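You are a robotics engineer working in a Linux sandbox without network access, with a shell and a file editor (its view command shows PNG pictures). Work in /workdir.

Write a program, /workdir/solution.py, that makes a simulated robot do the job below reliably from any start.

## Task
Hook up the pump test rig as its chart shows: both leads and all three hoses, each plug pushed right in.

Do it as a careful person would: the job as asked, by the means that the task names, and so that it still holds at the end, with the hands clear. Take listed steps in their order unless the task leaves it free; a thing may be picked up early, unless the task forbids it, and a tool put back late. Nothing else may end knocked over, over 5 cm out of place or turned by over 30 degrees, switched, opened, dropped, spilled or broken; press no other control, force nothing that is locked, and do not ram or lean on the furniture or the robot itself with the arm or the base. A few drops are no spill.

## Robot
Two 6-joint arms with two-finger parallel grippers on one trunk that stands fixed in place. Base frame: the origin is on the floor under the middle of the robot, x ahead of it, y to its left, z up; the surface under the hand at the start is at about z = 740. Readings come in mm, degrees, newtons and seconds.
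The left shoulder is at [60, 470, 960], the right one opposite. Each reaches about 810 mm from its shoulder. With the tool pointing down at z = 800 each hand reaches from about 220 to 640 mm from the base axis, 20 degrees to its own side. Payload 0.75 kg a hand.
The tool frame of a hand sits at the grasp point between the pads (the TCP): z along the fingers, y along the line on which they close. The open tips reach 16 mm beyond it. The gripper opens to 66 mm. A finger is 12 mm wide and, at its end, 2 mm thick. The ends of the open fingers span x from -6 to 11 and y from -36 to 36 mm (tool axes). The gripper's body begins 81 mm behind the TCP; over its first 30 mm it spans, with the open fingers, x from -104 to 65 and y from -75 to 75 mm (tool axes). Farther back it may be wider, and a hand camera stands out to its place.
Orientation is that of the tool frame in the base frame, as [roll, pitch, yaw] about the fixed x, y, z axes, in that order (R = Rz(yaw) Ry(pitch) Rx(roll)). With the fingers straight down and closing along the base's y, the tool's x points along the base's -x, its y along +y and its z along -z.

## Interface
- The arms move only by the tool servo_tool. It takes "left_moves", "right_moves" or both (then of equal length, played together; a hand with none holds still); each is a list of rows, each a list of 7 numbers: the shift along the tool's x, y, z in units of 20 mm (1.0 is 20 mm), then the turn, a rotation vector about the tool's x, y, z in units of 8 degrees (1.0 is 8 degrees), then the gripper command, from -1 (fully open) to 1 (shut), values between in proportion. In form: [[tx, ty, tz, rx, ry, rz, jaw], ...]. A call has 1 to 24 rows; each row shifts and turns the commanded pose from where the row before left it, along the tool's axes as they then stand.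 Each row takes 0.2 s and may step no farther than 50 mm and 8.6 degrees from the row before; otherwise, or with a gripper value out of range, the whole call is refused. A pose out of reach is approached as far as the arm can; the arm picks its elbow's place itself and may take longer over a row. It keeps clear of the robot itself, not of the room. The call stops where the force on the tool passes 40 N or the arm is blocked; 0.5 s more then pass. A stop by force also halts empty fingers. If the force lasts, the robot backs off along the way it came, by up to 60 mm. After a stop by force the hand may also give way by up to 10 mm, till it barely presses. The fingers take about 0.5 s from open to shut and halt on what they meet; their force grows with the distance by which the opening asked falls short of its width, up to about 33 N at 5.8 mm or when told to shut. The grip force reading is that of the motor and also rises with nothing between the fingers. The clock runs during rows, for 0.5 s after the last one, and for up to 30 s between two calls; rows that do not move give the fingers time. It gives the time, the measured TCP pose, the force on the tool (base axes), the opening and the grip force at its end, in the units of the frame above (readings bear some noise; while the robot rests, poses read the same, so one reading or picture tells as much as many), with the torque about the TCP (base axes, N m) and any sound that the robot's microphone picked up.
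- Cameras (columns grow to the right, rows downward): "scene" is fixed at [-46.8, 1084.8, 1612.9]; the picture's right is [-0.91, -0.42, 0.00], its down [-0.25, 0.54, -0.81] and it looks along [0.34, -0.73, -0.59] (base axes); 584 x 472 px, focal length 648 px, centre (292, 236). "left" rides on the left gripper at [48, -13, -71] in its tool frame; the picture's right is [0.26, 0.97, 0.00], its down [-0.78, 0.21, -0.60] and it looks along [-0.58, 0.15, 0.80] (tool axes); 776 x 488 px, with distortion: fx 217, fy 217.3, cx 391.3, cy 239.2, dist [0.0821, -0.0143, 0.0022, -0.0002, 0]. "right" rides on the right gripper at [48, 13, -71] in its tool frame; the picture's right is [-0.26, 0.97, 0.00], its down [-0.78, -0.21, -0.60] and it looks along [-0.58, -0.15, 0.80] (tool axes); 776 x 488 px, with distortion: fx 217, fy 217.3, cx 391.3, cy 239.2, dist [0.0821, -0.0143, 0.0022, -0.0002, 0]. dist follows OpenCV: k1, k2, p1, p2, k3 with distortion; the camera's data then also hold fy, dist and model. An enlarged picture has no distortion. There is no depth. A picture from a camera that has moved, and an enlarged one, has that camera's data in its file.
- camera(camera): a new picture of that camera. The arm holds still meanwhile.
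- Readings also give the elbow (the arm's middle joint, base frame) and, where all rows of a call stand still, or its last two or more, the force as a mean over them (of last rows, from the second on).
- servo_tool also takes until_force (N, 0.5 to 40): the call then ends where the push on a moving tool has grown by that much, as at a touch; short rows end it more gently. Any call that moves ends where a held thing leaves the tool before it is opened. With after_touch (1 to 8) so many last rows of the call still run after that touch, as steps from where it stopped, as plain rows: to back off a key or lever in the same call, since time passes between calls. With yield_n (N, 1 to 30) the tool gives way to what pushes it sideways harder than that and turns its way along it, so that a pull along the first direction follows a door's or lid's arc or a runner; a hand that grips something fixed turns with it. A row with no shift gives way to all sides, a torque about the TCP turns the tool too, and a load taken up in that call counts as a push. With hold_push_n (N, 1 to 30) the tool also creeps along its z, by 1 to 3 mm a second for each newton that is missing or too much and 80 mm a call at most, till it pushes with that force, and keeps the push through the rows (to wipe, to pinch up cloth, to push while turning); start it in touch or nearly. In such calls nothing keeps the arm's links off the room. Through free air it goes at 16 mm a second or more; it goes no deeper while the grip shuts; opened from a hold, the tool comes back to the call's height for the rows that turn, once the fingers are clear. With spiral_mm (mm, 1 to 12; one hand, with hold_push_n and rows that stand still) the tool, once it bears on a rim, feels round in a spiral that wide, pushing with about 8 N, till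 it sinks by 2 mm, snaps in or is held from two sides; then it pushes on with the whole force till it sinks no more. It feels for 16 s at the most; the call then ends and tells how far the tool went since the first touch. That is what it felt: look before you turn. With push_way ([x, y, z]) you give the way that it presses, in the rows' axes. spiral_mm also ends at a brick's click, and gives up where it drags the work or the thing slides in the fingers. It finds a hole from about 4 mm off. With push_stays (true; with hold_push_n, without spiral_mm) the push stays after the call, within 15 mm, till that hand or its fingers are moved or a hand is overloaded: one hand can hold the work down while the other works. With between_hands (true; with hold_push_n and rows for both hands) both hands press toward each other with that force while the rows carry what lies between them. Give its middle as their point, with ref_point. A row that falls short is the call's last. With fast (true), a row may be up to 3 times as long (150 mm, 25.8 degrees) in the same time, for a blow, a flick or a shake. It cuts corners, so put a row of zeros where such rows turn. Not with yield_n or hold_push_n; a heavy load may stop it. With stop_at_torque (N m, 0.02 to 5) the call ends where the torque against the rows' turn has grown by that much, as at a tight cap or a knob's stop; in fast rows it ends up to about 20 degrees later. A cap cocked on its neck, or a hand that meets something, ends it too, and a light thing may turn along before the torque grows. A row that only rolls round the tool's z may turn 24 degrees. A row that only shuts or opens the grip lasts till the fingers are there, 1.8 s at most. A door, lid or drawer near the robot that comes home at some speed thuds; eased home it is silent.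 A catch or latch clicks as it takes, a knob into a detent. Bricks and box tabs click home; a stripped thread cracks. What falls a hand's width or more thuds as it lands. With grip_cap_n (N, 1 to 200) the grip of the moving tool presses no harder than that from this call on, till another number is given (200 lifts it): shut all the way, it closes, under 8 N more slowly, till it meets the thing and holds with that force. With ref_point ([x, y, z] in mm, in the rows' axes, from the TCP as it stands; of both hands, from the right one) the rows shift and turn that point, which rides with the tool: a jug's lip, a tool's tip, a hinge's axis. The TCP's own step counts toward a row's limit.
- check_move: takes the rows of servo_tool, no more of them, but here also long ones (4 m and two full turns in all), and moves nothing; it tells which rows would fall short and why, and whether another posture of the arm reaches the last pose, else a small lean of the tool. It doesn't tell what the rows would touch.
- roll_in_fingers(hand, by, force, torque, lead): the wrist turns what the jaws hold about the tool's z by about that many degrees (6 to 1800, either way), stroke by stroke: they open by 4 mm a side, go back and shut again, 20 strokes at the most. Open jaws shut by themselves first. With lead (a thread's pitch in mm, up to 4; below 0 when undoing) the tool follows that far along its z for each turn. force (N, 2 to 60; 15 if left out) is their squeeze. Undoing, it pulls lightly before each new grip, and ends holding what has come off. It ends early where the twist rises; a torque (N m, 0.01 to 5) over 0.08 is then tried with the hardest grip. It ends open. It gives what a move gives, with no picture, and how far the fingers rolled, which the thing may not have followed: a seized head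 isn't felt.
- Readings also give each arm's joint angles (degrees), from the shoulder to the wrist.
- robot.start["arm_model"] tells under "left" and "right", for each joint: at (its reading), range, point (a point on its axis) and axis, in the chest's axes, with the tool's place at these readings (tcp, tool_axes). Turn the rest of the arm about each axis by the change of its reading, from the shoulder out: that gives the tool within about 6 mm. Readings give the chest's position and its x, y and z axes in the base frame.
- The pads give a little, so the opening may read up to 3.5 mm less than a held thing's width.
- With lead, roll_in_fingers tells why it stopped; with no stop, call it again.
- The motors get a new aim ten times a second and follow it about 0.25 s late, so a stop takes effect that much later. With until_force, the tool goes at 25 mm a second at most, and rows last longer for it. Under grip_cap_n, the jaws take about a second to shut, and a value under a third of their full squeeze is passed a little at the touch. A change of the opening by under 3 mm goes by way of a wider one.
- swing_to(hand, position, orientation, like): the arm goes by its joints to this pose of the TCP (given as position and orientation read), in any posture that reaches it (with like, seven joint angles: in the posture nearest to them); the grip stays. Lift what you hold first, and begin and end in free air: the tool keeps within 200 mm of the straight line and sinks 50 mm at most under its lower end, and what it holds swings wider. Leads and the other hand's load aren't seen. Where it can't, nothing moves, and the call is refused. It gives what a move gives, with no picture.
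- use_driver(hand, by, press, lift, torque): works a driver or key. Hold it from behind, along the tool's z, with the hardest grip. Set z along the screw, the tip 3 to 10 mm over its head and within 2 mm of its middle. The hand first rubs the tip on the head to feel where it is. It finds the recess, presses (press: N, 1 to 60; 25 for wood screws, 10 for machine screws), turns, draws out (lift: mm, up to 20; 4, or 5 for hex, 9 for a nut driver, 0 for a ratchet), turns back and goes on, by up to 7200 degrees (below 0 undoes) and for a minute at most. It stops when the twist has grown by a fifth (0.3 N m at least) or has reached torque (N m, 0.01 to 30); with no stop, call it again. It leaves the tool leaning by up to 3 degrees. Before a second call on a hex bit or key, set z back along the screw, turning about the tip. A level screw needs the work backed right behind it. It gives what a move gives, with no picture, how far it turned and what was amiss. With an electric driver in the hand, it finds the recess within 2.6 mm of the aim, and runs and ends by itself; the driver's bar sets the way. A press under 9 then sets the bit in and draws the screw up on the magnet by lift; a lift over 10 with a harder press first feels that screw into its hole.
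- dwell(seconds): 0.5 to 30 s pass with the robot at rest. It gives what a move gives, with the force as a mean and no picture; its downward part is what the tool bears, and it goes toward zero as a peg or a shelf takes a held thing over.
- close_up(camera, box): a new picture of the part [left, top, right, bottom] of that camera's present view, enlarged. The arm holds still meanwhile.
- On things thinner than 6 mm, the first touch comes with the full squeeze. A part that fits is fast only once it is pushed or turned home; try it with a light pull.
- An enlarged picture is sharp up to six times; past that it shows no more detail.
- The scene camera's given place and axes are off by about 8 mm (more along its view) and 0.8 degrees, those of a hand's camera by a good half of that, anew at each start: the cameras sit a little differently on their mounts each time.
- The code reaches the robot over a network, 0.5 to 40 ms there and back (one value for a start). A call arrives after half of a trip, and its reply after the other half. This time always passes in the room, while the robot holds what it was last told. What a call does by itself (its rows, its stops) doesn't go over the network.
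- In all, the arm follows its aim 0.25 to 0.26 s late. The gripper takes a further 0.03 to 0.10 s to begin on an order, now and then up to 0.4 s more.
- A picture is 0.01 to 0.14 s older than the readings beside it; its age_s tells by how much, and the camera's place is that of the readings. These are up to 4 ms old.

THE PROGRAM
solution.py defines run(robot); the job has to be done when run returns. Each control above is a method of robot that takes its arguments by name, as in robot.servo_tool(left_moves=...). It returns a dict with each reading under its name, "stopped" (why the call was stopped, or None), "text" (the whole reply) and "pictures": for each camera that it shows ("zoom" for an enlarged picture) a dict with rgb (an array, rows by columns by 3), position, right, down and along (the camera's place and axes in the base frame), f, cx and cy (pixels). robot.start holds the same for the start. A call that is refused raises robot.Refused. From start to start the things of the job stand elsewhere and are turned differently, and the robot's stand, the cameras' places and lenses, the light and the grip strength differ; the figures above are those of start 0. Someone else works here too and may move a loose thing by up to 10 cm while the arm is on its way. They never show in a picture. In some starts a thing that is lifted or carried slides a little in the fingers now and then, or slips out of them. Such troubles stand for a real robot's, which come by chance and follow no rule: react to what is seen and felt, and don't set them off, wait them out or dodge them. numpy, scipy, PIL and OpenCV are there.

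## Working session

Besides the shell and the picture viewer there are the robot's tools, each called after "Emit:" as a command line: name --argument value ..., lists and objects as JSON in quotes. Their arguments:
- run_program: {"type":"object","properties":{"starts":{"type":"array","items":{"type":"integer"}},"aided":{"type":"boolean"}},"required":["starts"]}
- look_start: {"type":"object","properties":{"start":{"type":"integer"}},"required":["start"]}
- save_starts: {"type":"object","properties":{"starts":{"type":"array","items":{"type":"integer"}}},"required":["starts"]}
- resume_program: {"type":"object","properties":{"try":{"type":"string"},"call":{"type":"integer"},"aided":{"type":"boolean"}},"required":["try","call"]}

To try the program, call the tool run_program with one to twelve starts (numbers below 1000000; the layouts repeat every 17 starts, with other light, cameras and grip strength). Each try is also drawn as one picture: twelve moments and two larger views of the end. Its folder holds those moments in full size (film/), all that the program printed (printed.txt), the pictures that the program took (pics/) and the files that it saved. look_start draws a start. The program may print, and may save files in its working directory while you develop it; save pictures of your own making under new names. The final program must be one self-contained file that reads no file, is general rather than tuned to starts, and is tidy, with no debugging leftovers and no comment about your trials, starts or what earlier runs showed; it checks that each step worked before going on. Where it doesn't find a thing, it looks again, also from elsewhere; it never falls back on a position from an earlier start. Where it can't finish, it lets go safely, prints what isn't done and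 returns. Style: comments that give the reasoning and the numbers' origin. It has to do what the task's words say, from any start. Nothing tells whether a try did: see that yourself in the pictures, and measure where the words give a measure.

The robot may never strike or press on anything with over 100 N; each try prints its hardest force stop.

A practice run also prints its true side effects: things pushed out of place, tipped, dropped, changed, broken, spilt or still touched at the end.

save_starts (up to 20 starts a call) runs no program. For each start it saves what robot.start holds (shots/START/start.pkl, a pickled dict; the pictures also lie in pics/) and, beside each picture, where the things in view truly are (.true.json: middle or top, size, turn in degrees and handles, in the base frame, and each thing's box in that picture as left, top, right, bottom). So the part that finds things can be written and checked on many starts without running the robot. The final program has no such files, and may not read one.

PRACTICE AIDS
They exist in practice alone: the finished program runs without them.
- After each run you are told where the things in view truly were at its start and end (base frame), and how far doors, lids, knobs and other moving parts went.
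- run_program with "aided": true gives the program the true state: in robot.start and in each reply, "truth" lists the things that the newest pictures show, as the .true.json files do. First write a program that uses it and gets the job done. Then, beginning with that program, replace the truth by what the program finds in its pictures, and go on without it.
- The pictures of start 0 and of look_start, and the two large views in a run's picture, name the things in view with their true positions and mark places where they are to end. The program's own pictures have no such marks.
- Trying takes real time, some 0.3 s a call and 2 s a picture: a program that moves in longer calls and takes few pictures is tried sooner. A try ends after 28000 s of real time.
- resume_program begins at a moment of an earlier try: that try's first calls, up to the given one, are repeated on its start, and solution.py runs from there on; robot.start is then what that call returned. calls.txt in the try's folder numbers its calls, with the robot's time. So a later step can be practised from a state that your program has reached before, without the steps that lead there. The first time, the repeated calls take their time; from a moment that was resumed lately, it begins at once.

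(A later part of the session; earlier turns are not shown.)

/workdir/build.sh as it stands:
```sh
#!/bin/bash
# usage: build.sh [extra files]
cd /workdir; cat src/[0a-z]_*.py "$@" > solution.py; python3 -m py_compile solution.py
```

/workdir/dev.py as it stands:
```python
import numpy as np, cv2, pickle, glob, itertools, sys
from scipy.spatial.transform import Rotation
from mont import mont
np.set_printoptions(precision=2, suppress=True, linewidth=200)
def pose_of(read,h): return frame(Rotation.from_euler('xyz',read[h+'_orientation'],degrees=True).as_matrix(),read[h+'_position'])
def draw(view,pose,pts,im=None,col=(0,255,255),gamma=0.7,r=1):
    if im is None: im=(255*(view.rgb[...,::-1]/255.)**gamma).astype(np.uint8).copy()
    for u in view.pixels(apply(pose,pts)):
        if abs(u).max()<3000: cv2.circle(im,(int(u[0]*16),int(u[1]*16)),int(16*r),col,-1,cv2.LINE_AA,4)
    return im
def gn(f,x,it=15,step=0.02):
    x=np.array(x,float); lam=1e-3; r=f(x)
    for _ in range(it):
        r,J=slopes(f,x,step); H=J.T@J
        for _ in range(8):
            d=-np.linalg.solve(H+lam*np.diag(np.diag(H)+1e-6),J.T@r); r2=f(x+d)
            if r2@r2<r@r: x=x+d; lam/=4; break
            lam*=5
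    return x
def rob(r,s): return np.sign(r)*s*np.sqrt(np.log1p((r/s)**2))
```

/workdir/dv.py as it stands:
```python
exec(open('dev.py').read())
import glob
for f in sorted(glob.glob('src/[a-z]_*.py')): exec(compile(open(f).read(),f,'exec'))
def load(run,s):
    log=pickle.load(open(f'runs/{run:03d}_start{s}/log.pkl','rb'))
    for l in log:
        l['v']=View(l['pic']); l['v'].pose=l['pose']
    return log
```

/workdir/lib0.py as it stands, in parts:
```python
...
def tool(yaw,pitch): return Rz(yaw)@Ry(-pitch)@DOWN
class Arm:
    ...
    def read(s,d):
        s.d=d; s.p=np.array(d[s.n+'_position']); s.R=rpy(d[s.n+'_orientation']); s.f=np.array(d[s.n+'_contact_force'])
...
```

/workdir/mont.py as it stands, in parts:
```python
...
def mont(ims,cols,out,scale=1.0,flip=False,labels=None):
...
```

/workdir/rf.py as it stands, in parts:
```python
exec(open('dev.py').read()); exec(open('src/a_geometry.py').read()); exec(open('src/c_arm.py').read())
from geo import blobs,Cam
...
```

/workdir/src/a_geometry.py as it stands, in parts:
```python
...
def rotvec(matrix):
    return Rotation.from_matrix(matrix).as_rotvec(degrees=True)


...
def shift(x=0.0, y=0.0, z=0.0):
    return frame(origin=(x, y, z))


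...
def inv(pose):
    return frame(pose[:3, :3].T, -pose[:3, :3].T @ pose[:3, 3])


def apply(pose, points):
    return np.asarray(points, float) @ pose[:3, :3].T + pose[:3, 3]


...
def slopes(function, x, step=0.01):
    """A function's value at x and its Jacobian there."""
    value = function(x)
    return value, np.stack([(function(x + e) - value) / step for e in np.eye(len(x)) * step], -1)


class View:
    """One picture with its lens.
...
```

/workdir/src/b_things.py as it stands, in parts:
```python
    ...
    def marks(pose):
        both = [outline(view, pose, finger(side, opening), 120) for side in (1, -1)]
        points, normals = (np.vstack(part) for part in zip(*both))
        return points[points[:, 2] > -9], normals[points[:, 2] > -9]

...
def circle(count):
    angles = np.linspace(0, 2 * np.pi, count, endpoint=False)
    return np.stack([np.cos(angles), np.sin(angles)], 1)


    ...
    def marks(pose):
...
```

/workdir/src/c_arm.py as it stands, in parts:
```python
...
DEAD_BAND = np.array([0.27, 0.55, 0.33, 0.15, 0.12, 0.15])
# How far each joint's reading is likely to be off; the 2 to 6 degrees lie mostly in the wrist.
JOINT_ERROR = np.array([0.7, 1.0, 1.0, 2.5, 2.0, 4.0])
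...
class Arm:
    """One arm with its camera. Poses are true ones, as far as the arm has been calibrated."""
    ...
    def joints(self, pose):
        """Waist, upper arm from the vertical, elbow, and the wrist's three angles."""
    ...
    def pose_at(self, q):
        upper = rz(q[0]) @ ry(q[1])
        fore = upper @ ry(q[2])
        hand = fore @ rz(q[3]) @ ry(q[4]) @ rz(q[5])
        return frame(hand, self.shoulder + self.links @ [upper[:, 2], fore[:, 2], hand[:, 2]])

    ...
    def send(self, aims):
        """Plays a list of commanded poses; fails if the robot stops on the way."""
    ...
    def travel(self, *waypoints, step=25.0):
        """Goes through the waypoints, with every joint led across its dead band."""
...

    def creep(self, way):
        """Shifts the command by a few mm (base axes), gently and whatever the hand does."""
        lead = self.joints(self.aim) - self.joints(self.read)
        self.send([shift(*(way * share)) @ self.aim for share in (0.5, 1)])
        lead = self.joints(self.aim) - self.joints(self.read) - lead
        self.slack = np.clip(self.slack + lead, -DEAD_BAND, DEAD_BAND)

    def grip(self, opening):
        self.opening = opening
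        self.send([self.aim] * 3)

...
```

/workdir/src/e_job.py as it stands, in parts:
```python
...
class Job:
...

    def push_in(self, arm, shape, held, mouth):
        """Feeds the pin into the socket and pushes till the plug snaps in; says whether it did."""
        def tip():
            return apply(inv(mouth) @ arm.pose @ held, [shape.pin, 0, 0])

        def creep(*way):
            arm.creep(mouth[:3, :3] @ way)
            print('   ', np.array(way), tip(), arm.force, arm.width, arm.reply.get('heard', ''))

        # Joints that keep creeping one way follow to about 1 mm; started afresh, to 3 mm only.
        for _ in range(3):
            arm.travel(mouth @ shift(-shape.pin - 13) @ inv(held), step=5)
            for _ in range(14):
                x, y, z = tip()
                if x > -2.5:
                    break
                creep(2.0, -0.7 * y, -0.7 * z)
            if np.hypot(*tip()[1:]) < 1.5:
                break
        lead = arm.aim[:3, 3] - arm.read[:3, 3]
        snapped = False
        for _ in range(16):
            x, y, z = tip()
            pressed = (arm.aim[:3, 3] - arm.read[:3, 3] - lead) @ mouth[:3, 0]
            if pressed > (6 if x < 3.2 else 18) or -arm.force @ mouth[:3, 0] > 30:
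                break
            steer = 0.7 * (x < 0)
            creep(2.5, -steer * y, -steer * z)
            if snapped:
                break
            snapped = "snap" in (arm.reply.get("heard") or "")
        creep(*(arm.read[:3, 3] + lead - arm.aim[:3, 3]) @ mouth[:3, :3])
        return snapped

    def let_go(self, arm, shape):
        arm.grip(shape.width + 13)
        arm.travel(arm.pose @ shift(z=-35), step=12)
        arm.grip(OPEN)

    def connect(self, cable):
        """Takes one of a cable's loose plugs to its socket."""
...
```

```bash
cd /workdir && for s in 1 8; do grep -A12 PULL runs/013_start$s/log.txt | cut -c1-120 | grep -v "^\[[0-9]* t"; done; cat > kk.py <<'E'
exec(open('dv.py').read())
class Fake:
    def __init__(s,k): s.start=pickle.load(open(f'shots/{k}/start.pkl','rb'))
r=Fake(0); A=dict(left=Arm(r,'left'),right=Arm(r,'right'))
def torques(a,m):
    T=a.pose_at(m['read'])
    def f(q):
        P=a.pose_at(q); return np.r_[P[:3,3]/1000,np.radians(rotvec(P[:3,:3]@T[:3,:3].T))]
    J=slopes(f,m['read'])[1]*180/np.pi
    return -J.T@np.r_[m['force'],m['torque']]
if __name__=='__main__':
  import re
  for s in (1,8):
    M=pickle.load(open(f'runs/013_start{s}/moves.pkl','rb')); txt=open(f'runs/013_start{s}/log.txt').read()
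    for c0,c1 in zip(re.findall(r'KTEST (\d+)',txt),re.findall(r'PULL (\d+)',txt)):
        S=[m for m in M if int(c0)-8<=m['c']<=int(c1)+5]; a=A[S[0]['name']]
        lag=np.array([m['aim']-m['read'] for m in S]); tau=np.array([torques(a,m) for m in S])
        print(s,S[0]['read'])
        for j in range(6):
            p=np.polyfit(lag[:,j],tau[:,j],1); print('  ',j,'K Nm/deg %.3f  (%.1f Nm/rad) zero at lag %.2f  res %.3f range %.1f'%(p[0],p[0]*57.3,-p[1]/p[0],np.std(tau[:,j]-np.polyval(p,lag[:,j])),np.ptp(lag[:,j])))
E
python3 kk.py
```

```text
PULL 98
[ 0.1  0.1 -0.2] [-3.5 -1.4  3.5] 14.8 None
[-0.1  0.2 -0.2] [ 3.2 -1.4  1.4] 14.8 None
[-0.4  0.3 -0.1] [10.  -2.2 -2.7] 14.8 None
[-0.6  0.1 -0.2] [15.  -2.2 -5.5] 14.8 None
[-2.9  0.2 -0.5] [14.5 -4.3 -6.7] 14.8 None
HEARD 104 pop
[-11.6   1.7  -3. ] [ 3.2 -0.7 -1.8] 14.8 pop
== red TIMER IN [(2.5, 20, 0, 'left')]
 off [-0.2  0.3  0.1] [-1.1 -0.1  1. ]
 grip 15.1
--
PULL 182
[ 0.1  0.  -0.1] [-1.7 -0.9  2.9] 15.0 None
[-0.1 -0.  -0.2] [ 4.3 -1.   0. ] 15.0 None
[-0.3 -0.  -0.2] [ 7.5 -1.8 -3.2] 15.0 None
[-0.6  0.   0. ] [14.  -1.9 -6.3] 15.0 None
[-1.1 -0.1  0.6] [16.6 -3.1 -6.7] 15.0 None
HEARD 188 pop
[-8.6  0.2  0.7] [ 4.1 -1.7 -0.4] 15.0 pop
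PULL 99
[ 0.  -0.  -0.1] [-1.6 -1.   4.5] 14.9 None
[-0.2  0.1 -0.1] [ 3.3 -3.5  2.7] 14.9 None
[-0.3  0.1  0. ] [ 5.  -4.2  0.3] 14.9 None
[-0.4  0.2  0. ] [ 8.1 -6.9 -0.7] 14.9 None
[-0.6  0.3  0. ] [10.2 -7.4 -1.9] 14.9 None
[-0.9  0.6  0.2] [ 15.2 -10.9  -3.8] 14.9 None
[-2.5  1.1  0.1] [ 14.8 -12.   -4.2] 15.0 None
HEARD 107 pop
[-14.    1.9  -3.8] [ 2.7 -3.1 -2.2] 15.0 pop
== red SUPPLY OUT [(13.2, 35, 0, 'left')]
--
PULL 186
[0. 0. 0.] [-4.6  0.8  4.3] 15.0 None
[-0.   0.1  0. ] [ 1.3 -1.5  1.1] 15.0 None
[-0.2  0.1 -0. ] [ 5.  -2.9 -0.7] 15.0 None
[-0.4  0.3  0.1] [10.8 -6.5 -3.1] 15.0 None
[-1.1  0.7  0.5] [14.5 -8.1 -5.1] 15.1 None
[-2.9  0.9  0.4] [14.  -8.3 -5.6] 15.1 None
HEARD 193 pop
[-12.4   1.4  -2.1] [ 2.7 -2.8 -2.4] 15.1 pop
1 [-21.68  41.14  96.11  53.95  23.78 -60.56]
   0 K Nm/deg 1.378  (78.9 Nm/rad) zero at lag 0.23  res 0.406 range 2.9
   1 K Nm/deg 2.208  (126.5 Nm/rad) zero at lag -0.48  res 1.437 range 3.7
   2 K Nm/deg 3.146  (180.3 Nm/rad) zero at lag 0.29  res 0.704 range 3.7
   3 K Nm/deg 0.364  (20.9 Nm/rad) zero at lag 0.82  res 0.271 range 2.4
   4 K Nm/deg 1.284  (73.6 Nm/rad) zero at lag 0.08  res 0.473 range 2.6
   5 K Nm/deg 0.058  (3.3 Nm/rad) zero at lag -1.03  res 0.053 range 2.2
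1 [-7.6  40.24 92.12  6.25 27.51 -8.73]
   0 K Nm/deg 1.151  (65.9 Nm/rad) zero at lag 0.10  res 0.277 range 2.9
   1 K Nm/deg 2.401  (137.5 Nm/rad) zero at lag -0.89  res 1.437 range 3.8
   2 K Nm/deg 3.491  (200.0 Nm/rad) zero at lag 0.52  res 0.668 range 3.5
   3 K Nm/deg 0.129  (7.4 Nm/rad) zero at lag 0.60  res 0.102 range 1.1
   4 K Nm/deg 1.398  (80.1 Nm/rad) zero at lag -0.32  res 0.560 range 3.4
   5 K Nm/deg 0.031  (1.8 Nm/rad) zero at lag -0.04  res 0.054 range 1.2
8 [-48.29  55.92  65.58  31.65  41.84 -73.78]
   0 K Nm/deg 0.966  (55.4 Nm/rad) zero at lag -0.15  res 0.468 range 2.9
   1 K Nm/deg 1.806  (103.5 Nm/rad) zero at lag -0.80  res 1.641 range 3.8
   2 K Nm/deg 2.928  (167.8 Nm/rad) zero at lag 0.51  res 0.773 range 3.2
   3 K Nm/deg 0.689  (39.5 Nm/rad) zero at lag 0.48  res 0.213 range 2.2
   4 K Nm/deg 1.354  (77.6 Nm/rad) zero at lag -0.23  res 0.768 range 3.9
   5 K Nm/deg 0.134  (7.7 Nm/rad) zero at lag -0.75  res 0.061 range 1.2
8 [-41.79  46.12  86.1   44.3   30.71 -83.19]
   0 K Nm/deg 1.063  (60.9 Nm/rad) zero at lag -0.06  res 0.433 range 2.9
   1 K Nm/deg 2.380  (136.4 Nm/rad) zero at lag -0.58  res 1.435 range 3.8
   2 K Nm/deg 3.024  (173.3 Nm/rad) zero at lag 0.86  res 0.801 range 3.6
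   3 K Nm/deg 0.430  (24.6 Nm/rad) zero at lag 0.57  res 0.294 range 2.2
   4 K Nm/deg 1.488  (85.3 Nm/rad) zero at lag -0.17  res 0.534 range 3.1
   5 K Nm/deg 0.060  (3.4 Nm/rad) zero at lag -1.21  res 0.058 range 1.8
```

```bash
cd /workdir && cat > kk2.py <<'E'
exec(open('kk.py').read().split("if __name__")[0])
import re
np.set_printoptions(precision=2)
for s in (1,8):
    M=pickle.load(open(f'runs/013_start{s}/moves.pkl','rb')); txt=open(f'runs/013_start{s}/log.txt').read()
    for c0,c1 in list(zip(re.findall(r'KTEST (\d+)',txt),re.findall(r'PULL (\d+)',txt)))[:1]:
        S=[m for m in M if int(c0)-8<=m['c']<=int(c1)+5]; a=A[S[0]['name']]
        lag=np.array([m['aim']-m['read'] for m in S]); tau=np.array([torques(a,m) for m in S])
        X=np.c_[lag,np.ones(len(S))]; K=np.linalg.lstsq(X,tau,rcond=None)[0]; print(K.T,np.std(tau-X@K,0))
        if s==1:
            for m,l,t in list(zip(S,lag,tau))[:50]: print(l,t,m['force'],m['torque'])
E
python3 kk2.py
```

```text
[[ 1.44 -0.2   0.27  0.49 -0.02  0.27 -0.82]
 [ 0.6   2.33  2.15 -1.41 -2.57 -0.2   1.77]
 [-0.15  0.29  2.65 -0.79  0.77 -0.3   0.2 ]
 [ 0.15 -0.07 -0.32  0.33 -0.05  0.23 -0.17]
 [ 0.24 -0.36  0.7   0.12  0.92  0.01 -0.54]
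 [-0.03  0.04  0.05  0.11 -0.    0.13 -0.01]] [0.33 0.71 0.38 0.08 0.15 0.04]
[ 0.49  0.32 -0.39  0.75  0.35 -0.2 ] [-0.24 -0.19 -1.35  0.19 -0.5   0.03] [-4.   1.5  0.9] [-0.05, -0.02, 0.0]
[ 0.6   0.4  -0.47  0.63  0.26 -0.08] [-0.23  0.17 -0.72  0.09 -0.37  0.02] [-2.6  1.1  1.2] [-0.01, -0.01, 0.01]
[ 0.62  0.48 -0.56  0.81  0.14 -0.17] [-0.41  0.5  -1.54  0.2  -0.78  0.03] [-5.9  2.3  2.9] [-0.04, -0.03, 0.01]
[ 0.68  0.55 -0.64  0.94  0.01 -0.17] [-0.18  0.95 -2.06  0.26 -1.04  0.03] [-8.8  2.5  4.6] [0.01, -0.08, 0.03]
[ 0.77  0.68 -0.85  1.07 -0.19 -0.24] [ 0.59  1.87 -2.32  0.39 -1.12  0.05] [-12.1   1.7   7.3] [0.0, -0.08, 0.05]
[ 0.77  0.58 -0.66  1.07 -0.34 -0.26] [ 0.4   1.78 -2.21  0.34 -1.17  0.03] [-11.4   1.9   7. ] [0.04, -0.04, 0.05]
[ 0.81  0.62 -0.73  1.19 -0.4  -0.36] [ 0.62  1.99 -3.02  0.53 -1.43  0.08] [-14.8   2.3   8.3] [-0.05, -0.06, 0.05]
[ 0.89  0.8  -1.07  1.34 -0.53 -0.53] [-0.01  2.64 -3.35  0.43 -1.91  0.03] [-16.8   4.1  10.3] [0.01, -0.12, 0.02]
[ 0.7   0.13  0.09  1.53 -0.65 -0.95] [ 1.33  3.51 -0.35  0.13 -0.54 -0.01] [-9.1 -0.5  9.6] [0.07, 0.02, 0.03]
[ 1.39  0.17  0.11  1.96 -0.62 -1.43] [ 1.39  2.94 -1.21  0.28 -0.81  0.02] [-11.   -0.3   9. ] [0.12, -0.02, 0.1]
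[ 2.13  0.17  0.1   1.95 -0.61 -1.43] [ 2.83  2.48 -1.27  0.45 -0.23 -0.02] [-11.2  -2.9   7.9] [-0.02, 0.05, -0.03]
[ 1.45  0.15  0.12  1.81 -0.74 -1.23] [ 1.92  2.04 -1.11  0.32 -0.31 -0.05] [-9.1 -1.5  6.6] [-0.04, 0.07, -0.07]
[ 0.63  0.17  0.12  2.1  -0.6  -1.48] [ 0.61  2.02 -1.65  0.23 -0.96 -0.01] [-10.1   1.2   7. ] [0.08, -0.05, 0.03]
[ 0.03  0.14  0.14  1.68 -0.87 -1.06] [-0.21  0.71 -1.14  0.16 -0.65 -0.01] [-5.   1.7  3.2] [-0.05, 0.11, -0.02]
[-0.75  0.15  0.13  1.7  -0.8  -1.19] [-1.66  1.55 -0.78 -0.06 -1.16  0.04] [-4.6  4.3  4.9] [0.07, -0.01, 0.09]
[-0.01  0.15  0.12  1.7  -0.79 -1.19] [-0.6   2.14 -0.47  0.06 -0.91  0.09] [-5.5  2.2  6.2] [0.1, 0.03, 0.18]
[ 0.68  0.15  0.11  1.83 -0.67 -1.36] [ 0.51  2.29 -1.01  0.13 -0.83 -0.01] [-8.4  0.9  7.1] [0.13, -0.03, 0.07]
[ 0.71  1.12  0.03  1.34 -0.59 -0.91] [ 0.38  3.81 -1.47  0.21 -1.23  0.05] [-13.1   2.4  11.3] [0.0, -0.16, 0.03]
[ 0.67  1.51  0.29  0.98 -0.64 -0.74] [ 0.26  7.22  0.21 -0.02 -1.31  0.09] [-14.    2.7  18.5] [0.02, -0.13, 0.1]
[ 0.61  0.57  0.16  0.94 -0.41 -0.62] [ 0.9   4.44 -0.3   0.16 -0.82  0.07] [-10.5   0.5  12. ] [0.05, 0.01, 0.12]
[ 0.54 -0.37  0.25  1.82 -0.46 -1.5 ] [ 0.23  1.69 -0.44  0.1  -0.52  0.04] [-5.   0.6  5. ] [0.05, 0.04, 0.08]
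[ 0.57 -1.32  0.12  1.38 -0.33 -0.82] [ 0.94 -1.04 -1.06  0.31 -0.07  0.  ] [-1.9 -1.6 -1.2] [0.06, 0.24, 0.08]
[ 0.58 -2.23  0.09  1.77 -0.4  -1.14] [ 0.47 -4.14 -1.72  0.35  0.23 -0.03] [ 2.3 -1.5 -8.7] [-0.01, 0.19, -0.01]
[ 0.55 -1.2  -0.07  1.29 -0.17 -0.54] [ 0.32 -1.95 -1.27  0.21 -0.15 -0.07] [-0.3 -0.6 -3.3] [0.08, 0.26, 0.01]
[ 0.55 -0.23 -0.03  1.43 -0.21 -0.87] [ 0.13 -0.26 -0.62  0.16 -0.14  0.05] [-1.7  0.1  0. ] [-0.05, 0.02, 0.03]
[ 0.48 -0.19  1.05  1.09  0.13 -0.8 ] [ 0.25  2.65  2.49 -0.27  0.52  0.07] [ 2.9 -1.4  4.2] [0.01, -0.02, 0.09]
[ 0.28  0.05  1.8   0.69  0.89 -1.17] [ 0.15  2.87  5.87 -0.81  1.8  -0.  ] [13.9 -3.7  1. ] [0.03, -0.09, 0.0]
[ 0.21  0.1   0.61  1.45  0.88 -1.73] [-0.3   0.35  2.13 -0.32  0.76 -0.01] [ 6.7 -0.9 -1.5] [-0.06, -0.03, -0.06]
[ 0.4  -0.08 -0.2   1.82  0.07 -1.62] [ 0.31 -1.54 -1.74  0.26 -0.31 -0.05] [-2.9  0.2 -2. ] [-0.02, 0.1, -0.06]
[ 0.59 -0.22 -1.18  1.71 -0.51 -0.9 ] [ 0.18 -2.16 -4.72  0.68 -1.48 -0.04] [-11.6   2.5  -0.3] [0.02, 0.14, -0.01]
[ 0.69 -0.42 -1.93  2.33 -1.16 -0.83] [ 1.36 -3.12 -7.32  1.33 -2.2   0.07] [-19.3   1.6   0.3] [0.09, 0.3, 0.19]
[ 0.65 -0.42 -0.8   1.89 -0.93 -1.01] [ 0.35  0.32 -3.58  0.59 -1.54  0.06] [-13.    2.2   4.9] [0.08, 0.07, 0.13]
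[ 0.64 -0.38  0.25  1.41 -0.64 -0.49] [ 0.63  1.73 -1.11  0.21 -0.73  0.01] [-7.6  0.4  5.9] [0.1, 0.06, 0.09]
[ 0.68 -0.34 -0.    1.64 -0.46 -0.47] [ 1.21  1.84 -0.89  0.41 -0.47  0.12] [-7.4 -1.   6.1] [-0.01, 0.21, 0.18]
[ 0.82 -0.35 -0.09  2.05 -0.66 -0.41] [ 1.6   0.11 -1.98  0.63 -0.45  0.13] [-7.9 -1.7  2.8] [0.0, 0.24, 0.2]
[ 0.8  -0.34 -0.16  0.62 -0.53 -0.14] [ 0.54  0.49 -1.92  0.34 -0.81  0.  ] [-7.7  0.6  3.6] [0.1, 0.12, 0.09]
[ 0.65 -0.28 -0.11  0.33 -0.3  -0.22] [ 0.35  1.93 -0.14 -0.01 -0.45 -0.03] [-4.5  0.3  5.3] [0.13, 0.01, 0.05]
[ 0.43 -0.2   0.05  0.86 -0.11 -0.76] [ 0.03  1.03 -0.29 -0.   -0.27 -0.02] [-3.1  0.8  2.9] [-0.02, -0.07, -0.05]
[ 0.4  -0.2   0.08 -0.06 -0.07 -0.41] [-0.38  1.59  0.13 -0.21 -0.36 -0.12] [-2.4  1.6  4. ] [0.05, -0.04, -0.12]
[ 0.4  -0.18  0.08  1.21 -0.08 -0.43] [ 0.55  0.02 -0.88  0.21 -0.21  0.  ] [-3.3 -0.3  1.1] [-0.03, 0.08, 0.0]
[ 0.55 -0.24  0.12  1.88 -0.41 -0.74] [ 0.78 -1.33 -1.93  0.47 -0.3   0.05] [-4.3 -0.6 -1.2] [-0.08, 0.16, 0.04]
[ 0.71 -0.32  0.18  1.17  0.46 -1.01] [ 0.82 -1.85 -0.39  0.17  0.47 -0.05] [ 2.  -2.  -4.2] [-0.07, 0.18, -0.07]
[ 0.91 -0.3   0.34  1.26  0.99 -1.32] [ 1.19 -2.49  0.49  0.07  1.18 -0.07] [ 5.9 -3.5 -7. ] [-0.16, 0.1, -0.17]
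[ 0.87 -0.32  0.36  1.29 -0.12 -1.19] [ 0.88 -0.98 -0.32  0.07  0.31 -0.1 ] [ 0.4 -1.7 -2.1] [0.02, 0.08, -0.09]
[ 0.64 -0.24  0.15  1.47 -0.73 -1.19] [ 0.41  2.11 -0.62  0.17 -0.65  0.09] [-6.7  0.5  6.2] [0.08, -0.04, 0.15]
[ 0.42 -0.23  0.03  1.78 -1.31 -0.88] [ 0.4   2.4  -2.09  0.32 -1.33  0.05] [-12.2   1.9   8.6] [0.13, -0.03, 0.14]
[ 0.18 -0.16 -0.3   1.36 -1.6  -0.44] [ 0.28  3.2  -3.09  0.42 -2.    0.04] [-16.9   3.1  12. ] [0.26, 0.08, 0.23]
[ 0.27 -0.12 -0.29  1.39 -0.6  -0.5 ] [ 0.24 -0.22 -2.95  0.49 -1.08  0.02] [-9.5  1.8  2.9] [-0.05, 0.19, 0.02]
[ 0.43 -0.11 -0.29  1.09  0.22 -0.57] [ 0.83 -0.98 -1.13  0.28 -0.03 -0.02] [-2.2 -1.1 -1.1] [-0.04, 0.19, -0.02]
[ 0.46 -0.13 -0.28  0.87  0.15  0.38] [ 0.32 -0.46 -1.28  0.38 -0.31  0.13] [-3.6  0.   0.3] [-0.1, 0.12, 0.11]
[[ 1.08 -0.05  0.53  0.63 -0.06 -0.   -0.57]
 [ 0.18  2.23  2.35 -1.19 -1.49  0.49  0.53]
 [ 0.13  0.29  2.78 -0.71  0.68  0.57 -0.17]
 [ 0.15 -0.11 -0.3   0.46 -0.05  0.1  -0.12]
 [ 0.17 -0.51  1.19 -0.02  1.01  0.22 -0.32]
 [-0.03  0.03  0.03  0.12 -0.04  0.16 -0.01]] [0.33 0.78 0.49 0.1  0.21 0.03]
```

```bash
cd /workdir && cat > kk3.py <<'E'
exec(open('kk.py').read().split("if __name__")[0])
import re
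np.set_printoptions(precision=2)
def jac(a,q):
    T=a.pose_at(q)
    def f(q):
        P=a.pose_at(q); return np.r_[P[:3,3]/1000,np.radians(rotvec(P[:3,:3]@T[:3,:3].T))]
    return slopes(f,q)[1]*180/np.pi
for s in (1,8):
    M=pickle.load(open(f'runs/013_start{s}/moves.pkl','rb')); txt=open(f'runs/013_start{s}/log.txt').read()
    for c0,c1 in list(zip(re.findall(r'KTEST (\d+)',txt),re.findall(r'PULL (\d+)',txt))):
        S=[m for m in M if int(c0)-1<=m['c']<=int(c1)+3]; a=A[S[0]['name']]; q=S[0]['read']; J=jac(a,q)
        W=np.array([np.r_[m['force'],m['torque']] for m in S]); W-=W.mean(0)
        for nm,D in (('aim',np.array([m['aim'] for m in S])),('lag',np.array([m['aim']-m['read'] for m in S]))):
            D=D-D.mean(0)
            X=np.stack([-np.outer(D[:,j],np.linalg.inv(J.T)[:3,j]).ravel() for j in range(6)],1); y=W[:,:3].ravel()
            K=np.linalg.solve(X.T@X+np.eye(6)*5,X.T@y); print(s,nm,K,'res',np.std(y-X@K),'of',np.std(y))
        # full empirical map aim->force, and what a pure x force needs with wrist-less cartesian shifts
        D=np.array([m['aim'] for m in S]); D-=D.mean(0); G=np.linalg.lstsq(D,W,rcond=None)[0].T
        Kc=-G@np.linalg.inv(J)*180/np.pi/1000
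        print('   cartesian stiffness N/mm',Kc[:3,:3].ravel(),' shift for 1 N along x',np.linalg.solve(Kc[:3,:3],[1,0,0]))
        for K in ([1.1,1.6,2.0,.5,.9,.1],):
            dq=J.T@[1,0,0,0,0,0]/K; print('   model dq',dq,'shift',(J@np.radians(dq))[:3]*1000,'gives',-G@dq)
E
python3 kk3.py
```

```text
1 aim [ 1.15  2.36  1.39 -0.16 -0.13  0.04] res 3.042535553957587 of 4.812466998741797
1 lag [ 1.21  2.46  1.87 -0.45  0.66  0.16] res 2.892571800030514 of 4.812466998741797
   cartesian stiffness N/mm [ 1.93  0.02 -1.15 -0.39  0.34  0.14 -0.73 -0.22  1.28]  shift for 1 N along x [0.89 0.77 0.64]
   model dq [ 0.11 -0.09 -0.18  0.13 -0.09  0.  ] shift [1.85 0.22 1.86] gives [ 1.66  0.07  0.09 -0.01 -0.03 -0.01]
1 aim [ 0.83  2.2   1.2  -0.28 -0.31  0.04] res 3.155420107377726 of 4.702457388881338
1 lag [ 0.85  2.46  1.79 -0.39  0.02  0.09] res 2.947252308861271 of 4.702457388881338
   cartesian stiffness N/mm [ 1.75 -0.08 -1.09 -0.14  0.27  0.11 -0.59 -0.04  1.35]  shift for 1 N along x [0.81 0.27 0.36]
   model dq [ 0.05 -0.1  -0.19  0.04 -0.2   0.  ] shift [2.24 0.16 2.06] gives [ 1.88 -0.17 -0.01 -0.01 -0.02 -0.01]
8 aim [ 1.    1.67  0.92 -0.4  -0.64 -0.04] res 2.587923954055853 of 4.280643510544244
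8 lag [ 1.01  1.7   1.16 -1.17 -0.62 -0.01] res 2.72194992414717 of 4.280643510544244
   cartesian stiffness N/mm [ 1.37 -0.98 -0.7  -1.12  1.15  0.53 -0.48  0.13  0.87]  shift for 1 N along x [3.17 2.46 1.36]
   model dq [ 0.35 -0.07 -0.11  0.22 -0.08  0.  ] shift [3.43 2.1  1.6 ] gives [ 1.32  0.02  0.22 -0.01 -0.02 -0.01]
8 aim [ 1.08  1.96  1.22 -0.31 -0.26  0.07] res 2.9021167695084573 of 4.421511489782415
8 lag [ 1.12  2.04  1.49 -0.9   0.3   0.19] res 2.8153545206805823 of 4.421511489782415
   cartesian stiffness N/mm [ 1.47 -0.52 -0.77 -0.81  0.63  0.36 -0.68  0.07  1.08]  shift for 1 N along x [1.9  1.85 1.07]
   model dq [ 0.27 -0.08 -0.14  0.17 -0.06  0.  ] shift [2.51 1.27 1.62] gives [ 1.57 -0.13 -0.03 -0.   -0.01 -0.01]
```

```bash
cd /workdir && python3 - <<'E'
p='src/c_arm.py'; s=open(p).read()
old=s[s.index('    def creep(self'):s.index('    def grip(self')]
new='''    def levers(self, point):
        """How a point of the tool moves for each degree of each joint (base axes)."""
        return slopes(lambda q: apply(self.pose_at(q), point), self.joints(self.pose))[1]

    def creep(self, angles):
        """Takes the command gently to these joint angles, a few mm away."""
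        self.send([self.pose_at((self.joints(self.aim) + angles) / 2), self.pose_at(angles)])

'''
s=s.replace(old,new)
s=s.replace("# How far each joint's reading","""# Their stiffness in N m per degree, from loading each in turn against a seated plug.
STIFFNESS = np.array([1.3, 2.4, 2.8, 1.0, 1.3, 0.5])
# How far each joint's reading""")
open(p,'w').write(s)
p='src/e_job.py'; s=open(p).read()
old=s[s.index('    def push_in(self'):s.index('    def let_go(self')]
new='''    def push_in(self, arm, shape, held, mouth):
        """Feeds the pin into the socket and pushes till the plug snaps in; says whether it did."""
        pin = held @ shift(shape.pin)
        # A joint that reverses first crosses its dead band, up to 17 mm at the hand. So the pin
        # comes in on a line along which the waist, too, keeps turning one way.
        waist = np.sin(np.radians(arm.joints(mouth @ inv(pin))[0]))
        aside = -np.copysign(max(0, 0.4 - abs(waist)), waist)

        def hand_at(depth):
            return shift(y=aside * min(0, depth + 2)) @ mouth @ shift(depth) @ inv(pin)

        def tip():
            """The pin's depth in the socket, and the way from its tip back to the line."""
            depth = (inv(mouth) @ arm.pose @ pin)[0, 3]
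            return depth, (hand_at(depth) @ pin - arm.pose @ pin)[:3, 3]

        def show(tag):
            print('   ', tag, np.r_[tip()[0], -tip()[1][1:]], arm.force, arm.width, arm.reply.get('heard', ''))

        senses = np.sign(arm.joints(hand_at(-2)) - arm.joints(hand_at(-20)))[:3]
        for _ in range(3):
            arm.travel(hand_at(-24), hand_at(-11), step=4)
            show('start')
            for _ in range(14):
                depth, error = tip()
                miss = np.linalg.norm(error)
                if depth > 0 or (depth > -1.5 and miss > 2):
                    break
                # The farther off the line for the way that is left, the shorter the step.
                ahead = np.clip(2 + 0.4 * -depth - 1.2 * miss, 0.5, 2)
                step = arm.joints(hand_at(depth + ahead)) - arm.joints(hand_at(depth))
                steer = 0.7 * np.linalg.solve(arm.levers(pin[:3, 3])[:, :3], error)
                step[:3] = senses * np.maximum(senses * (step[:3] + steer), 0)
                arm.creep(arm.joints(arm.aim) + step)
                show(f'a {ahead:.1f}')
            arm.slack[:3] = senses * DEAD_BAND[:3]
            if np.linalg.norm(tip()[1]) < 2:
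                break

        # A command that simply lay deeper would press sideways by up to as much as forward, and
        # jam the plug. So all but 2 mm of its lead is turned into a pure force along the pin.
        lead = arm.joints(arm.aim) - arm.joints(hand_at(tip()[0]))
        per_newton = np.degrees(mouth[:3, 0] @ arm.levers(pin[:3, 3])) / 1000 / STIFFNESS
        goal, snapped = tip()[0], False
        for _ in range(20):
            depth = tip()[0]
            goal = max(goal, depth) + 2
            force = 1.5 * (goal - depth - 2)
            if force > (10 if depth < 3 else 27):
                break
            arm.creep(arm.joints(hand_at(depth + 2)) + lead + force * per_newton)
            show(f'p {force:.0f}')
            if snapped:
                break
            snapped = "snap" in (arm.reply.get("heard") or "")
        arm.creep(arm.joints(hand_at(tip()[0] - 1)) + lead)
        show('relax')
        return snapped

'''
s=s.replace(old,new)
open(p,'w').write(s)
E
./build.sh x_dev.py
```

```text
(no output)
```

Emit:
run_program --starts '[1]' --aided true

```text
start 1: the program ran to its end; ended at 529 s after 384 calls; force stops 0; side effects: none; picture: runs/014_start1/film.png
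truly, at the start (base frame, mm): red lead middle [358.0, 455.0, 743.0]; red power plug middle [482.0, 451.0, 748.0], turned -108.0 degrees; red power plug middle [460.0, 384.0, 748.0], turned -108.0 degrees; black lead middle [353.0, 198.0, 743.0]; black power plug middle [434.0, 292.0, 748.0], turned -57.0 degrees; black power plug middle [472.0, 233.0, 748.0], turned -57.0 degrees; blue hose middle [397.0, 92.0, 744.0]; blue hose plug middle [508.0, 151.0, 748.0], turned -78.0 degrees; blue hose plug middle [522.0, 83.0, 748.0], turned -78.0 degrees; yellow hose middle [314.0, -34.0, 744.0]; yellow hose plug middle [439.0, -32.0, 748.0], turned -105.0 degrees; yellow hose plug middle [420.0, -100.0, 748.0], turned -105.0 degrees; green hose middle [333.0, -191.0, 744.0]; green hose plug middle [455.0, -163.0, 748.0], turned -93.0 degrees; green hose plug middle [451.0, -233.0, 748.0], turned -93.0 degrees; cell pack middle [370.0, -355.0, 748.0], turned 0.0 degrees
truly, at the end (base frame, mm): red lead middle [448.0, 344.0, 767.0]; red power plug middle [560.0, 418.0, 792.0], turned -90.0 degrees; red power plug middle [560.0, 268.0, 792.0], turned -90.0 degrees; black lead middle [451.0, 270.0, 766.0]; black power plug middle [560.0, 358.0, 792.0], turned -90.0 degrees; black power plug middle [560.0, 179.0, 792.0], turned -90.0 degrees; blue hose middle [447.0, 56.0, 767.0]; blue hose plug middle [562.0, 123.0, 792.0], turned -90.0 degrees; blue hose plug middle [562.0, -12.0, 792.0], turned -91.0 degrees; yellow hose middle [411.0, -158.0, 757.0]; yellow hose plug middle [446.0, -28.0, 750.0], turned -42.0 degrees; yellow hose plug middle [562.0, -170.0, 792.0], turned -90.0 degrees; green hose middle [448.0, -160.0, 766.0]; green hose plug middle [562.0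, -82.0, 792.0], turned -90.0 degrees; green hose plug middle [562.0, -234.0, 792.0], turned -90.0 degrees; brown spares box right front ear middle [330.0, -521.0, 741.0], turned to -0.0 degrees (shut 90.0, open 0.0)
truly, parts that move: brown spares box right front ear turns from 90 (shut) to 0 (open) degrees: -0 at the start, -0 to -0 on the way, -0 at the end
free ['PUMP OUT'] missed 0 calls 384 ["FAILED blue: the plug doesn't show between the fingers", "FAILED blue: the plug doesn't show between the fingers", 'FAILED yellow: no arm reaches both the plug and its socket', 'FAILED yellow: no arm reaches both the plug and its socket', "FAILED green: the plug doesn't show where it was seen", 'FAILED yellow: no arm reaches both the plug and its socket', 'FAILED yellow: no arm reaches both the plug and its socket', 'FAILED yellow: no arm reaches both the plug and its socket', 'FAILED yellow: no arm reaches both the plug and its socket']
```

```bash
cd /workdir && sed -n 8,400p runs/014_start1/log.txt | cut -c1-140 | grep -v "^ grip\|^ off" | awk '/== (blue|green|yellow)/{p=1} /== (red|black)/{p=0} p||/==|FAIL/' 
```

```text
== blue PUMP IN [(13.2, 35, 0, 'left')]
[22 t=86 c=37] refit 1.0 [-0.5 -1.6  0.6 -0.8  0.5 -1. ] 747.9
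[23 t=96 c=44] held 0.84 [-0.4  0.1  1.2  0.1 -0.2  0.2] 15.8
[24 t=96 c=45] socket 0.91 [0.9 1.  0.6]
    start [-13.5   1.6  -2. ] [-3.8  3.8  0.9] 15.8 
    a 2.0 [-12.2   0.7  -1.7] [-3.6  2.5  1.7] 15.8 
    a 2.0 [-9.7 -0.5  0.1] [-2.8  4.   0.6] 15.8 
    a 2.0 [-8.1  0.1  0.1] [-3.4  3.1  1.4] 15.8 
    a 2.0 [-6.1 -0.3  0.4] [-3.6  2.4  0.8] 15.8 
    a 2.0 [-4.   0.8 -0.5] [-4.   2.6  0. ] 15.8 
    a 2.0 [-2.  -0.4 -0.8] [-2.7  3.   0.9] 15.8 
    a 1.7 [-0.3 -0.4  0.4] [-3.6  3.2  0.9] 15.8 
    a 1.4 [ 1.3  1.2 -0.5] [-3.1  2.8  1.2] 15.8 
    p 0 [ 2.8 -0.8 -0. ] [-4.1  3.4  1.5] 15.8 
    p 1 [ 3.6 -0.5  0. ] [-6.   4.6  1.7] 15.8 
    p 3 [ 5.1 -0.7  0.2] [-5.2  0.8  1. ] 15.8 
    p 3 [ 6.5 -0.7  0.2] [-7.1  3.5  0.3] 15.8 
    p 4 [ 8.  -0.7  0.2] [-6.8  2.5  1. ] 15.8 
    p 5 [ 8.7 -0.6 -0.1] [-11.8   4.6   2.2] 15.8 
    p 7 [10.1 -0.8  0.1] [-11.    2.3   0.5] 15.8 
    p 8 [10.3 -0.7  0.1] [-14.7   4.2   2.3] 15.8 
    p 10 [10.5 -0.5 -0. ] [-16.8   5.1   0.7] 15.8 
    p 13 [14.6 -0.6  0.1] [-14.    1.4  -2.1] 15.8 snap
    p 10 [14.8 -0.6 -0.1] [-21.4   6.3   3.3] 15.8 
    relax [14.8 -0.9 -0.2] [-6.   2.6  6.8] 15.8 
[25 t=124 c=71]blue [(0.84, array([-38., -94., -42.]), 13)]
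== blue TANK FEED [(6.6, 40, -20, 'left')]
[26 t=127 c=73] refit 0.65 [-0.8 -1.2 -0.5  2.1 -0.1 -0.6] 749.2
[27 t=137 c=80] held 0.4 [ 1.5  0.1  0.9  0.6 -0.8 -0.1] 17.1
FAILED blue: the plug doesn't show between the fingers
[28 t=148 c=86]blue [(0.88, array([ -36., -101.,  -43.]), 12)]
== blue TANK FEED [(6.6, 40, -20, 'left')]
[29 t=151 c=88] refit 0.68 [-0.7 -0.9  1.6 -0.8 -0.1 -0. ] 750.7
[30 t=162 c=95] held 0.38 [ 1.   0.   0.6  0.7 -2.1 -0.5] 17.0
FAILED blue: the plug doesn't show between the fingers
[31 t=173 c=101]black [(0.88, array([-128.,  124.,  -45.]), 33), (0.88, array([-89.,  65., -45.]), 33)]
== black TIMER OUT [(11.4, 30, 10, 'left')]
== black PUMP POWER [(7.1, 20, 0, 'left')]
== red TIMER IN [(2.6, 20, 0, 'left')]
== red SUPPLY OUT [(1.8, 15, 0, 'left')]
== yellow GAUGE IN [(10.6, 40, 0, 'right')]
[48 t=332 c=228] refit 1.0 [-2.2  0.6  0.6  1.1  1.3  0.6] 746.0
[49 t=343 c=235] held 0.86 [-0.9  0.1  0.5 -0.1  0.4 -0.3] 15.7
[50 t=343 c=236] socket 0.93 [-0.1 -1.8 -0.3]
    start [-13.1   2.4  -1.3] [-3.7 -2.4  1.3] 15.7 
    a 2.0 [-10.8   0.5  -0.6] [-4.2 -1.4  1. ] 15.7 
    a 2.0 [-8.7  0.8 -0.1] [-2.1 -3.3  1.5] 15.7 
    a 2.0 [-7.   0.1 -0.4] [-3.7 -2.3  1.1] 15.7 
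    a 2.0 [-4.8 -0.5 -0.5] [-3.2 -2.4  1.9] 15.7 
    a 2.0 [-3.1  1.1 -0.6] [-3.6 -2.4  1.3] 15.7 
    a 1.7 [-1.9  0.2 -0.1] [-3.7 -2.1  1.1] 15.7 
    a 2.0 [0.5 0.4 0.1] [-4.3 -3.1  2. ] 15.7 
    p 0 [1.7 0.8 0.4] [-4.2 -3.3  1.9] 15.7 
    p 1 [3.  0.6 0.5] [-6.2 -2.8  1.3] 15.7 
    p 2 [4.  0.6 0.4] [-8.6 -4.1  1.9] 15.7 
    p 4 [5.6 0.4 0.6] [-6.5 -2.2  0.1] 15.7 
    p 4 [6.9 0.4 0.2] [-8.  -3.2  1. ] 15.7 
    p 5 [7.6 0.3 0.2] [-10.6  -3.1   0.2] 15.7 
    p 7 [8.5 0.2 0.2] [-13.1  -5.1   1. ] 15.7 
    p 9 [8.9 0.  0.1] [-14.4  -3.1   0.7] 15.7 
    p 11 [9.7 0.  0.3] [-16.1  -2.6  -0.4] 15.7 
    p 13 [12.5 -0.2  0.6] [-15.   -1.8  -3. ] 15.7 snap
    p 12 [13.6 -0.3  0.3] [-19.1  -2.3   0.3] 15.7 
    relax [13.7  0.3  0.4] [-5.  -1.3  2.8] 15.7 
[51 t=370 c=261]yellow [(0.87, array([-116., -199.,  -45.]), 40)]
== yellow PUMP OUT []
FAILED yellow: no arm reaches both the plug and its socket
[52 t=372 c=263]yellow [(0.87, array([-115., -199.,  -45.]), 40)]
== yellow PUMP OUT []
FAILED yellow: no arm reaches both the plug and its socket
[53 t=376 c=265]green [(0.88, array([-107., -346.,  -44.]), -3), (0.88, array([-111., -416.,  -44.]), -4)]
== green GAUGE OUT [(10.5, 40, 0, 'right')]
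[54 t=380 c=267] refit 1.0 [-3.5  2.8 -0.7 -0.5  2.3  0.5] 745.2
[55 t=390 c=274] held 0.77 [-0.3 -0.1  0.7  0.1 -0.9 -0.2] 16.0
[56 t=390 c=275] socket 0.91 [-1.  -1.1 -0.6]
    start [-12.3   0.5  -0.3] [-3.4 -2.1  0.9] 16.0 
    a 2.0 [-9.7  0.2 -0.4] [-2.3 -1.5  1.1] 16.0 
    a 2.0 [-7.8  1.2 -0. ] [-3.4 -1.7  1.8] 16.0 
    a 2.0 [-6.3 -0.7  0.2] [-4.2 -3.1  1. ] 16.0 
    a 2.0 [-4.  -0.4 -0.9] [-4.4 -2.4  0.2] 16.0 
    a 2.0 [-1.9  1.6  0.3] [-4.5 -0.9  1.4] 16.0 
    a 0.8 [-0.9 -0.3  0.5] [-2.4 -0.5  1.2] 16.0 
    a 1.7 [ 0.7 -0.6 -0.5] [-3.1 -1.9  1.2] 16.0 
    p 0 [ 2.1 -0.3  0.1] [-4.2 -2.2  1.8] 16.0 
    p 1 [ 3.2 -0.2 -0. ] [-6.2 -2.9  1.3] 16.0 
    p 2 [ 5.1 -0.5 -0.1] [-7.  -2.1  2.5] 16.0 
    p 2 [ 5.9 -0.5  0. ] [-6.8 -1.9  1.1] 16.0 
    p 4 [ 7.6 -0.6 -0. ] [-8.5 -1.5  1.3] 16.0 
    p 5 [ 8.1 -0.6 -0.1] [-12.2  -4.8   3.4] 16.0 
    p 7 [ 9.5 -0.5 -0.1] [-12.9  -1.7   0.9] 16.0 
    p 8 [ 9.8 -0.6 -0.2] [-17.3  -4.2   2.8] 16.0 
    p 10 [13.4 -0.6  0.3] [-13.8  -0.9  -2.7] 16.0 snap
    p 8 [13.7 -0.6  0.1] [-18.   -4.9   3.3] 16.0 
    relax [13.6 -0.3  0.1] [-7.4 -1.9  4.6] 16.0 
[57 t=417 c=299]green [(0.88, array([-105., -341.,  -42.]), -9)]
== green TANK RETURN [(13.2, 35, 0, 'right')]
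[58 t=421 c=301] refit 0.41 [-1.1  2.4  0.4  0.1  0.4  2.6] 747.7
FAILED green: the plug doesn't show where it was seen
[59 t=428 c=306]green [(0.86, array([-105., -341.,  -42.]), -10)]
== green TANK RETURN [(13.2, 35, 0, 'right')]
[60 t=432 c=308] refit 0.64 [-4.9  2.6  2.3  1.8  0.7  0.4] 749.6
[61 t=442 c=315] held 0.79 [ 2.1 -0.4 -2.6 -1.2  0.2 -1. ] 16.0
[62 t=442 c=316] socket 0.67 [ 1.3 -2.   1.1]
    start [-10.6  -0.4   0.3] [-3.9 -3.8  0.5] 16.0 
    a 2.0 [-9.1  0.2  0.5] [-4.4 -3.6  0.7] 16.0 
    a 2.0 [-6.8  0.1 -0.1] [-3.5 -3.9  1.7] 16.0 
    a 2.0 [-4.8  0.2 -1. ] [-3.9 -4.6 -0.1] 16.0 
    a 2.0 [-2.8 -0.1  0.1] [-3.8 -3.7  0.5] 16.0 
    a 2.0 [-0.5 -0.2 -0.2] [-5.1 -3.2  0.3] 16.0 
    a 1.9 [ 1.4 -0.1  0.5] [-4.5 -4.7  0.8] 16.0 
    p 0 [ 2.7 -0.2 -0.3] [-5.7 -6.3  0.7] 16.0 
    p 1 [ 4.  -0.2 -0.3] [-6.7 -3.7  1. ] 16.0 
    p 2 [ 4.7 -0.1 -0.4] [-8.6 -6.4  1.7] 16.0 
    p 4 [ 7.4 -0.4 -0.4] [-9.6 -3.8  0.7] 16.0 
    p 3 [ 7.9 -0.4 -0.5] [-10.8  -6.3   2.3] 16.0 
    p 5 [ 9.  -0.7 -0.7] [-12.9  -5.8   1.1] 16.0 
    p 7 [ 9.3 -0.8 -0.7] [-13.6  -4.5   0.8] 16.0 
    p 9 [10.4 -0.9 -0.7] [-13.5  -3.8   0.2] 16.0 
    p 10 [12.1 -0.7 -0.6] [-14.9  -3.6  -1.3] 16.0 
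    p 11 [14.2 -1.  -0.5] [-17.2  -6.4  -0.3] 16.0 snap
    p 11 [14.2 -1.1 -0.7] [-21.   -8.4   1.4] 16.0 
    relax [14.2 -0.7 -0.4] [-4.8 -1.8  2.1] 16.0 
[63 t=475 c=341]blue [(0.88, array([ -34., -106.,  -41.]), 11)]
== blue TANK FEED [(6.6, 40, -20, 'left')]
[64 t=478 c=343] refit 0.74 [-1.8 -0.9  3.2  4.4  0.1  0.2] 753.5
[65 t=488 c=350] held 0.74 [-0.9  0.1 -0.3  0.7 -1.9  0.5] 16.1
[66 t=488 c=351] socket 0.5 [0.7 0.6 0.1]
    start [-13.   -2.1  -0.9] [-2.9  3.7  2. ] 16.1 
    a 2.0 [-11.1  -0.8  -0.3] [-3.5  3.7  1.1] 16.1 
    a 2.0 [-8.2  0.4 -0.2] [-3.8  3.5  2.1] 16.1 
    a 2.0 [-6.4 -0.1  0.1] [-4.1  3.8  0.6] 16.1 
    a 2.0 [-4.8  0.   0.6] [-3.7  4.4  1. ] 16.1 
    a 2.0 [-3.1  0.1 -0.5] [-3.2  5.3  1.2] 16.1 
    a 2.0 [-0.5 -0.5 -0.8] [-4.   4.2  1.2] 16.1 
    a 1.1 [-0.3 -0.4 -0.8] [-4.3  4.9  0.8] 16.1 
    a 1.0 [ 1.2 -0.6  0.4] [-3.2  3.9  1. ] 16.1 
    p 0 [ 2.5 -0.6  0.7] [-4.5  7.   2. ] 16.1 
    p 1 [ 4.  -0.6  0.7] [-7.2  6.1  1.9] 16.1 
    p 2 [ 4.5 -0.6  0.7] [-8.6  7.   2.9] 16.1 
    p 4 [ 7.8 -0.6  0.6] [-8.1  5.5  0.3] 16.1 
    p 2 [ 8.3 -0.3  0.6] [-10.7   7.    2.5] 16.1 
    p 4 [ 9.  -0.4  0.5] [-12.7   6.3   2.4] 16.1 
    p 6 [ 9.7 -0.3  0.6] [-15.1   6.4   3.1] 16.1 
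    p 8 [10.2 -0.3  0.6] [-14.1   5.3   2.1] 16.1 
    p 10 [11.1 -0.3  0.8] [-14.1   4.    0.2] 16.1 
    p 12 [14.1 -0.3  0.8] [-14.2   0.6  -2.6] 16.1 snap
    p 11 [14.4 -0.3  0.7] [-19.2   9.    1.8] 16.1 
    relax [14.1 -0.7  0.5] [-5.2  2.3  2.9] 16.1 
[67 t=516 c=377]yellow [(0.85, array([-118., -194.,  -45.]), 50)]
== yellow PUMP OUT []
FAILED yellow: no arm reaches both the plug and its socket
[68 t=519 c=379]yellow [(0.8, array([-117., -195.,  -44.]), 45)]
== yellow PUMP OUT []
FAILED yellow: no arm reaches both the plug and its socket
[69 t=521 c=381]yellow [(0.88, array([-117., -195.,  -45.]), 46)]
== yellow PUMP OUT []
FAILED yellow: no arm reaches both the plug and its socket
[70 t=523 c=383]yellow [(0.8, array([-117., -195.,  -45.]), 46)]
== yellow PUMP OUT []
FAILED yellow: no arm reaches both the plug and its socket
```

```bash
cd /workdir && cat >> dv.py <<'E'
def calls(run,s):
    log=pickle.load(open(f'runs/{run:03d}_start{s}/log.pkl','rb')); out={}; ims={}
    for l in log:
        v=View.__new__(View); v.__dict__.update(l['view'])
        if l['jpg'] is not None: ims[v._id]=l['jpg']
        v._jpg=ims[v._id]; l['v']=v; l['args']=[globals()[x] if isinstance(x,str) and x in('HOSE','LEAD') else x for x in l['args']]; out[l['n']]=l
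    return out
def view_of(l):
    v=l['v']
    if not hasattr(v,'rgb'): v.rgb=cv2.imdecode(v._jpg,1).astype(np.float32); v.grey=v.rgb.mean(2)
    return v
def picture(l,res=None,dots=True):
    v=view_of(l); res=l['res'] if res is None else res; im=draw(v,np.eye(4),np.zeros((0,3)))
    if not dots: return im
    if l['fn']=='find_plugs':
        for sup,P in res: im=draw(v,inv(v.pose)@P,l['args'][1].marks(v,inv(v.pose)@P)[0][::3],im)
    elif l['fn']=='fit_socket':
        r=np.c_[np.zeros(24),circle(24)]; im=draw(v,inv(v.pose)@res[0],np.vstack([11*r,l['args'][1]*r]),im,r=1.5)
    else:
        P=inv(v.pose)@(v.tool@res[0] if l['fn']=='fit_held' else res[0]); im=draw(v,P,l['args'][1].marks(v,P)[0][::2],im,r=1.5)
    return im
def show(run,s,ns,cols=3,scale=.6):
    C=calls(run,s); mont([picture(C[n]) for n in ns],cols,'tmp/m.png',scale,flip=True,labels=[f"{n} {C[n]['fn']}" for n in ns])
E
cat > sh.py <<'E'
exec(open('dv.py').read())
show(int(sys.argv[1]),int(sys.argv[2]),[int(x) for x in sys.argv[3:]])
E
python3 sh.py 14 1 26 27 30 58 60 61 64 65 66
```

```text
(no output)
```

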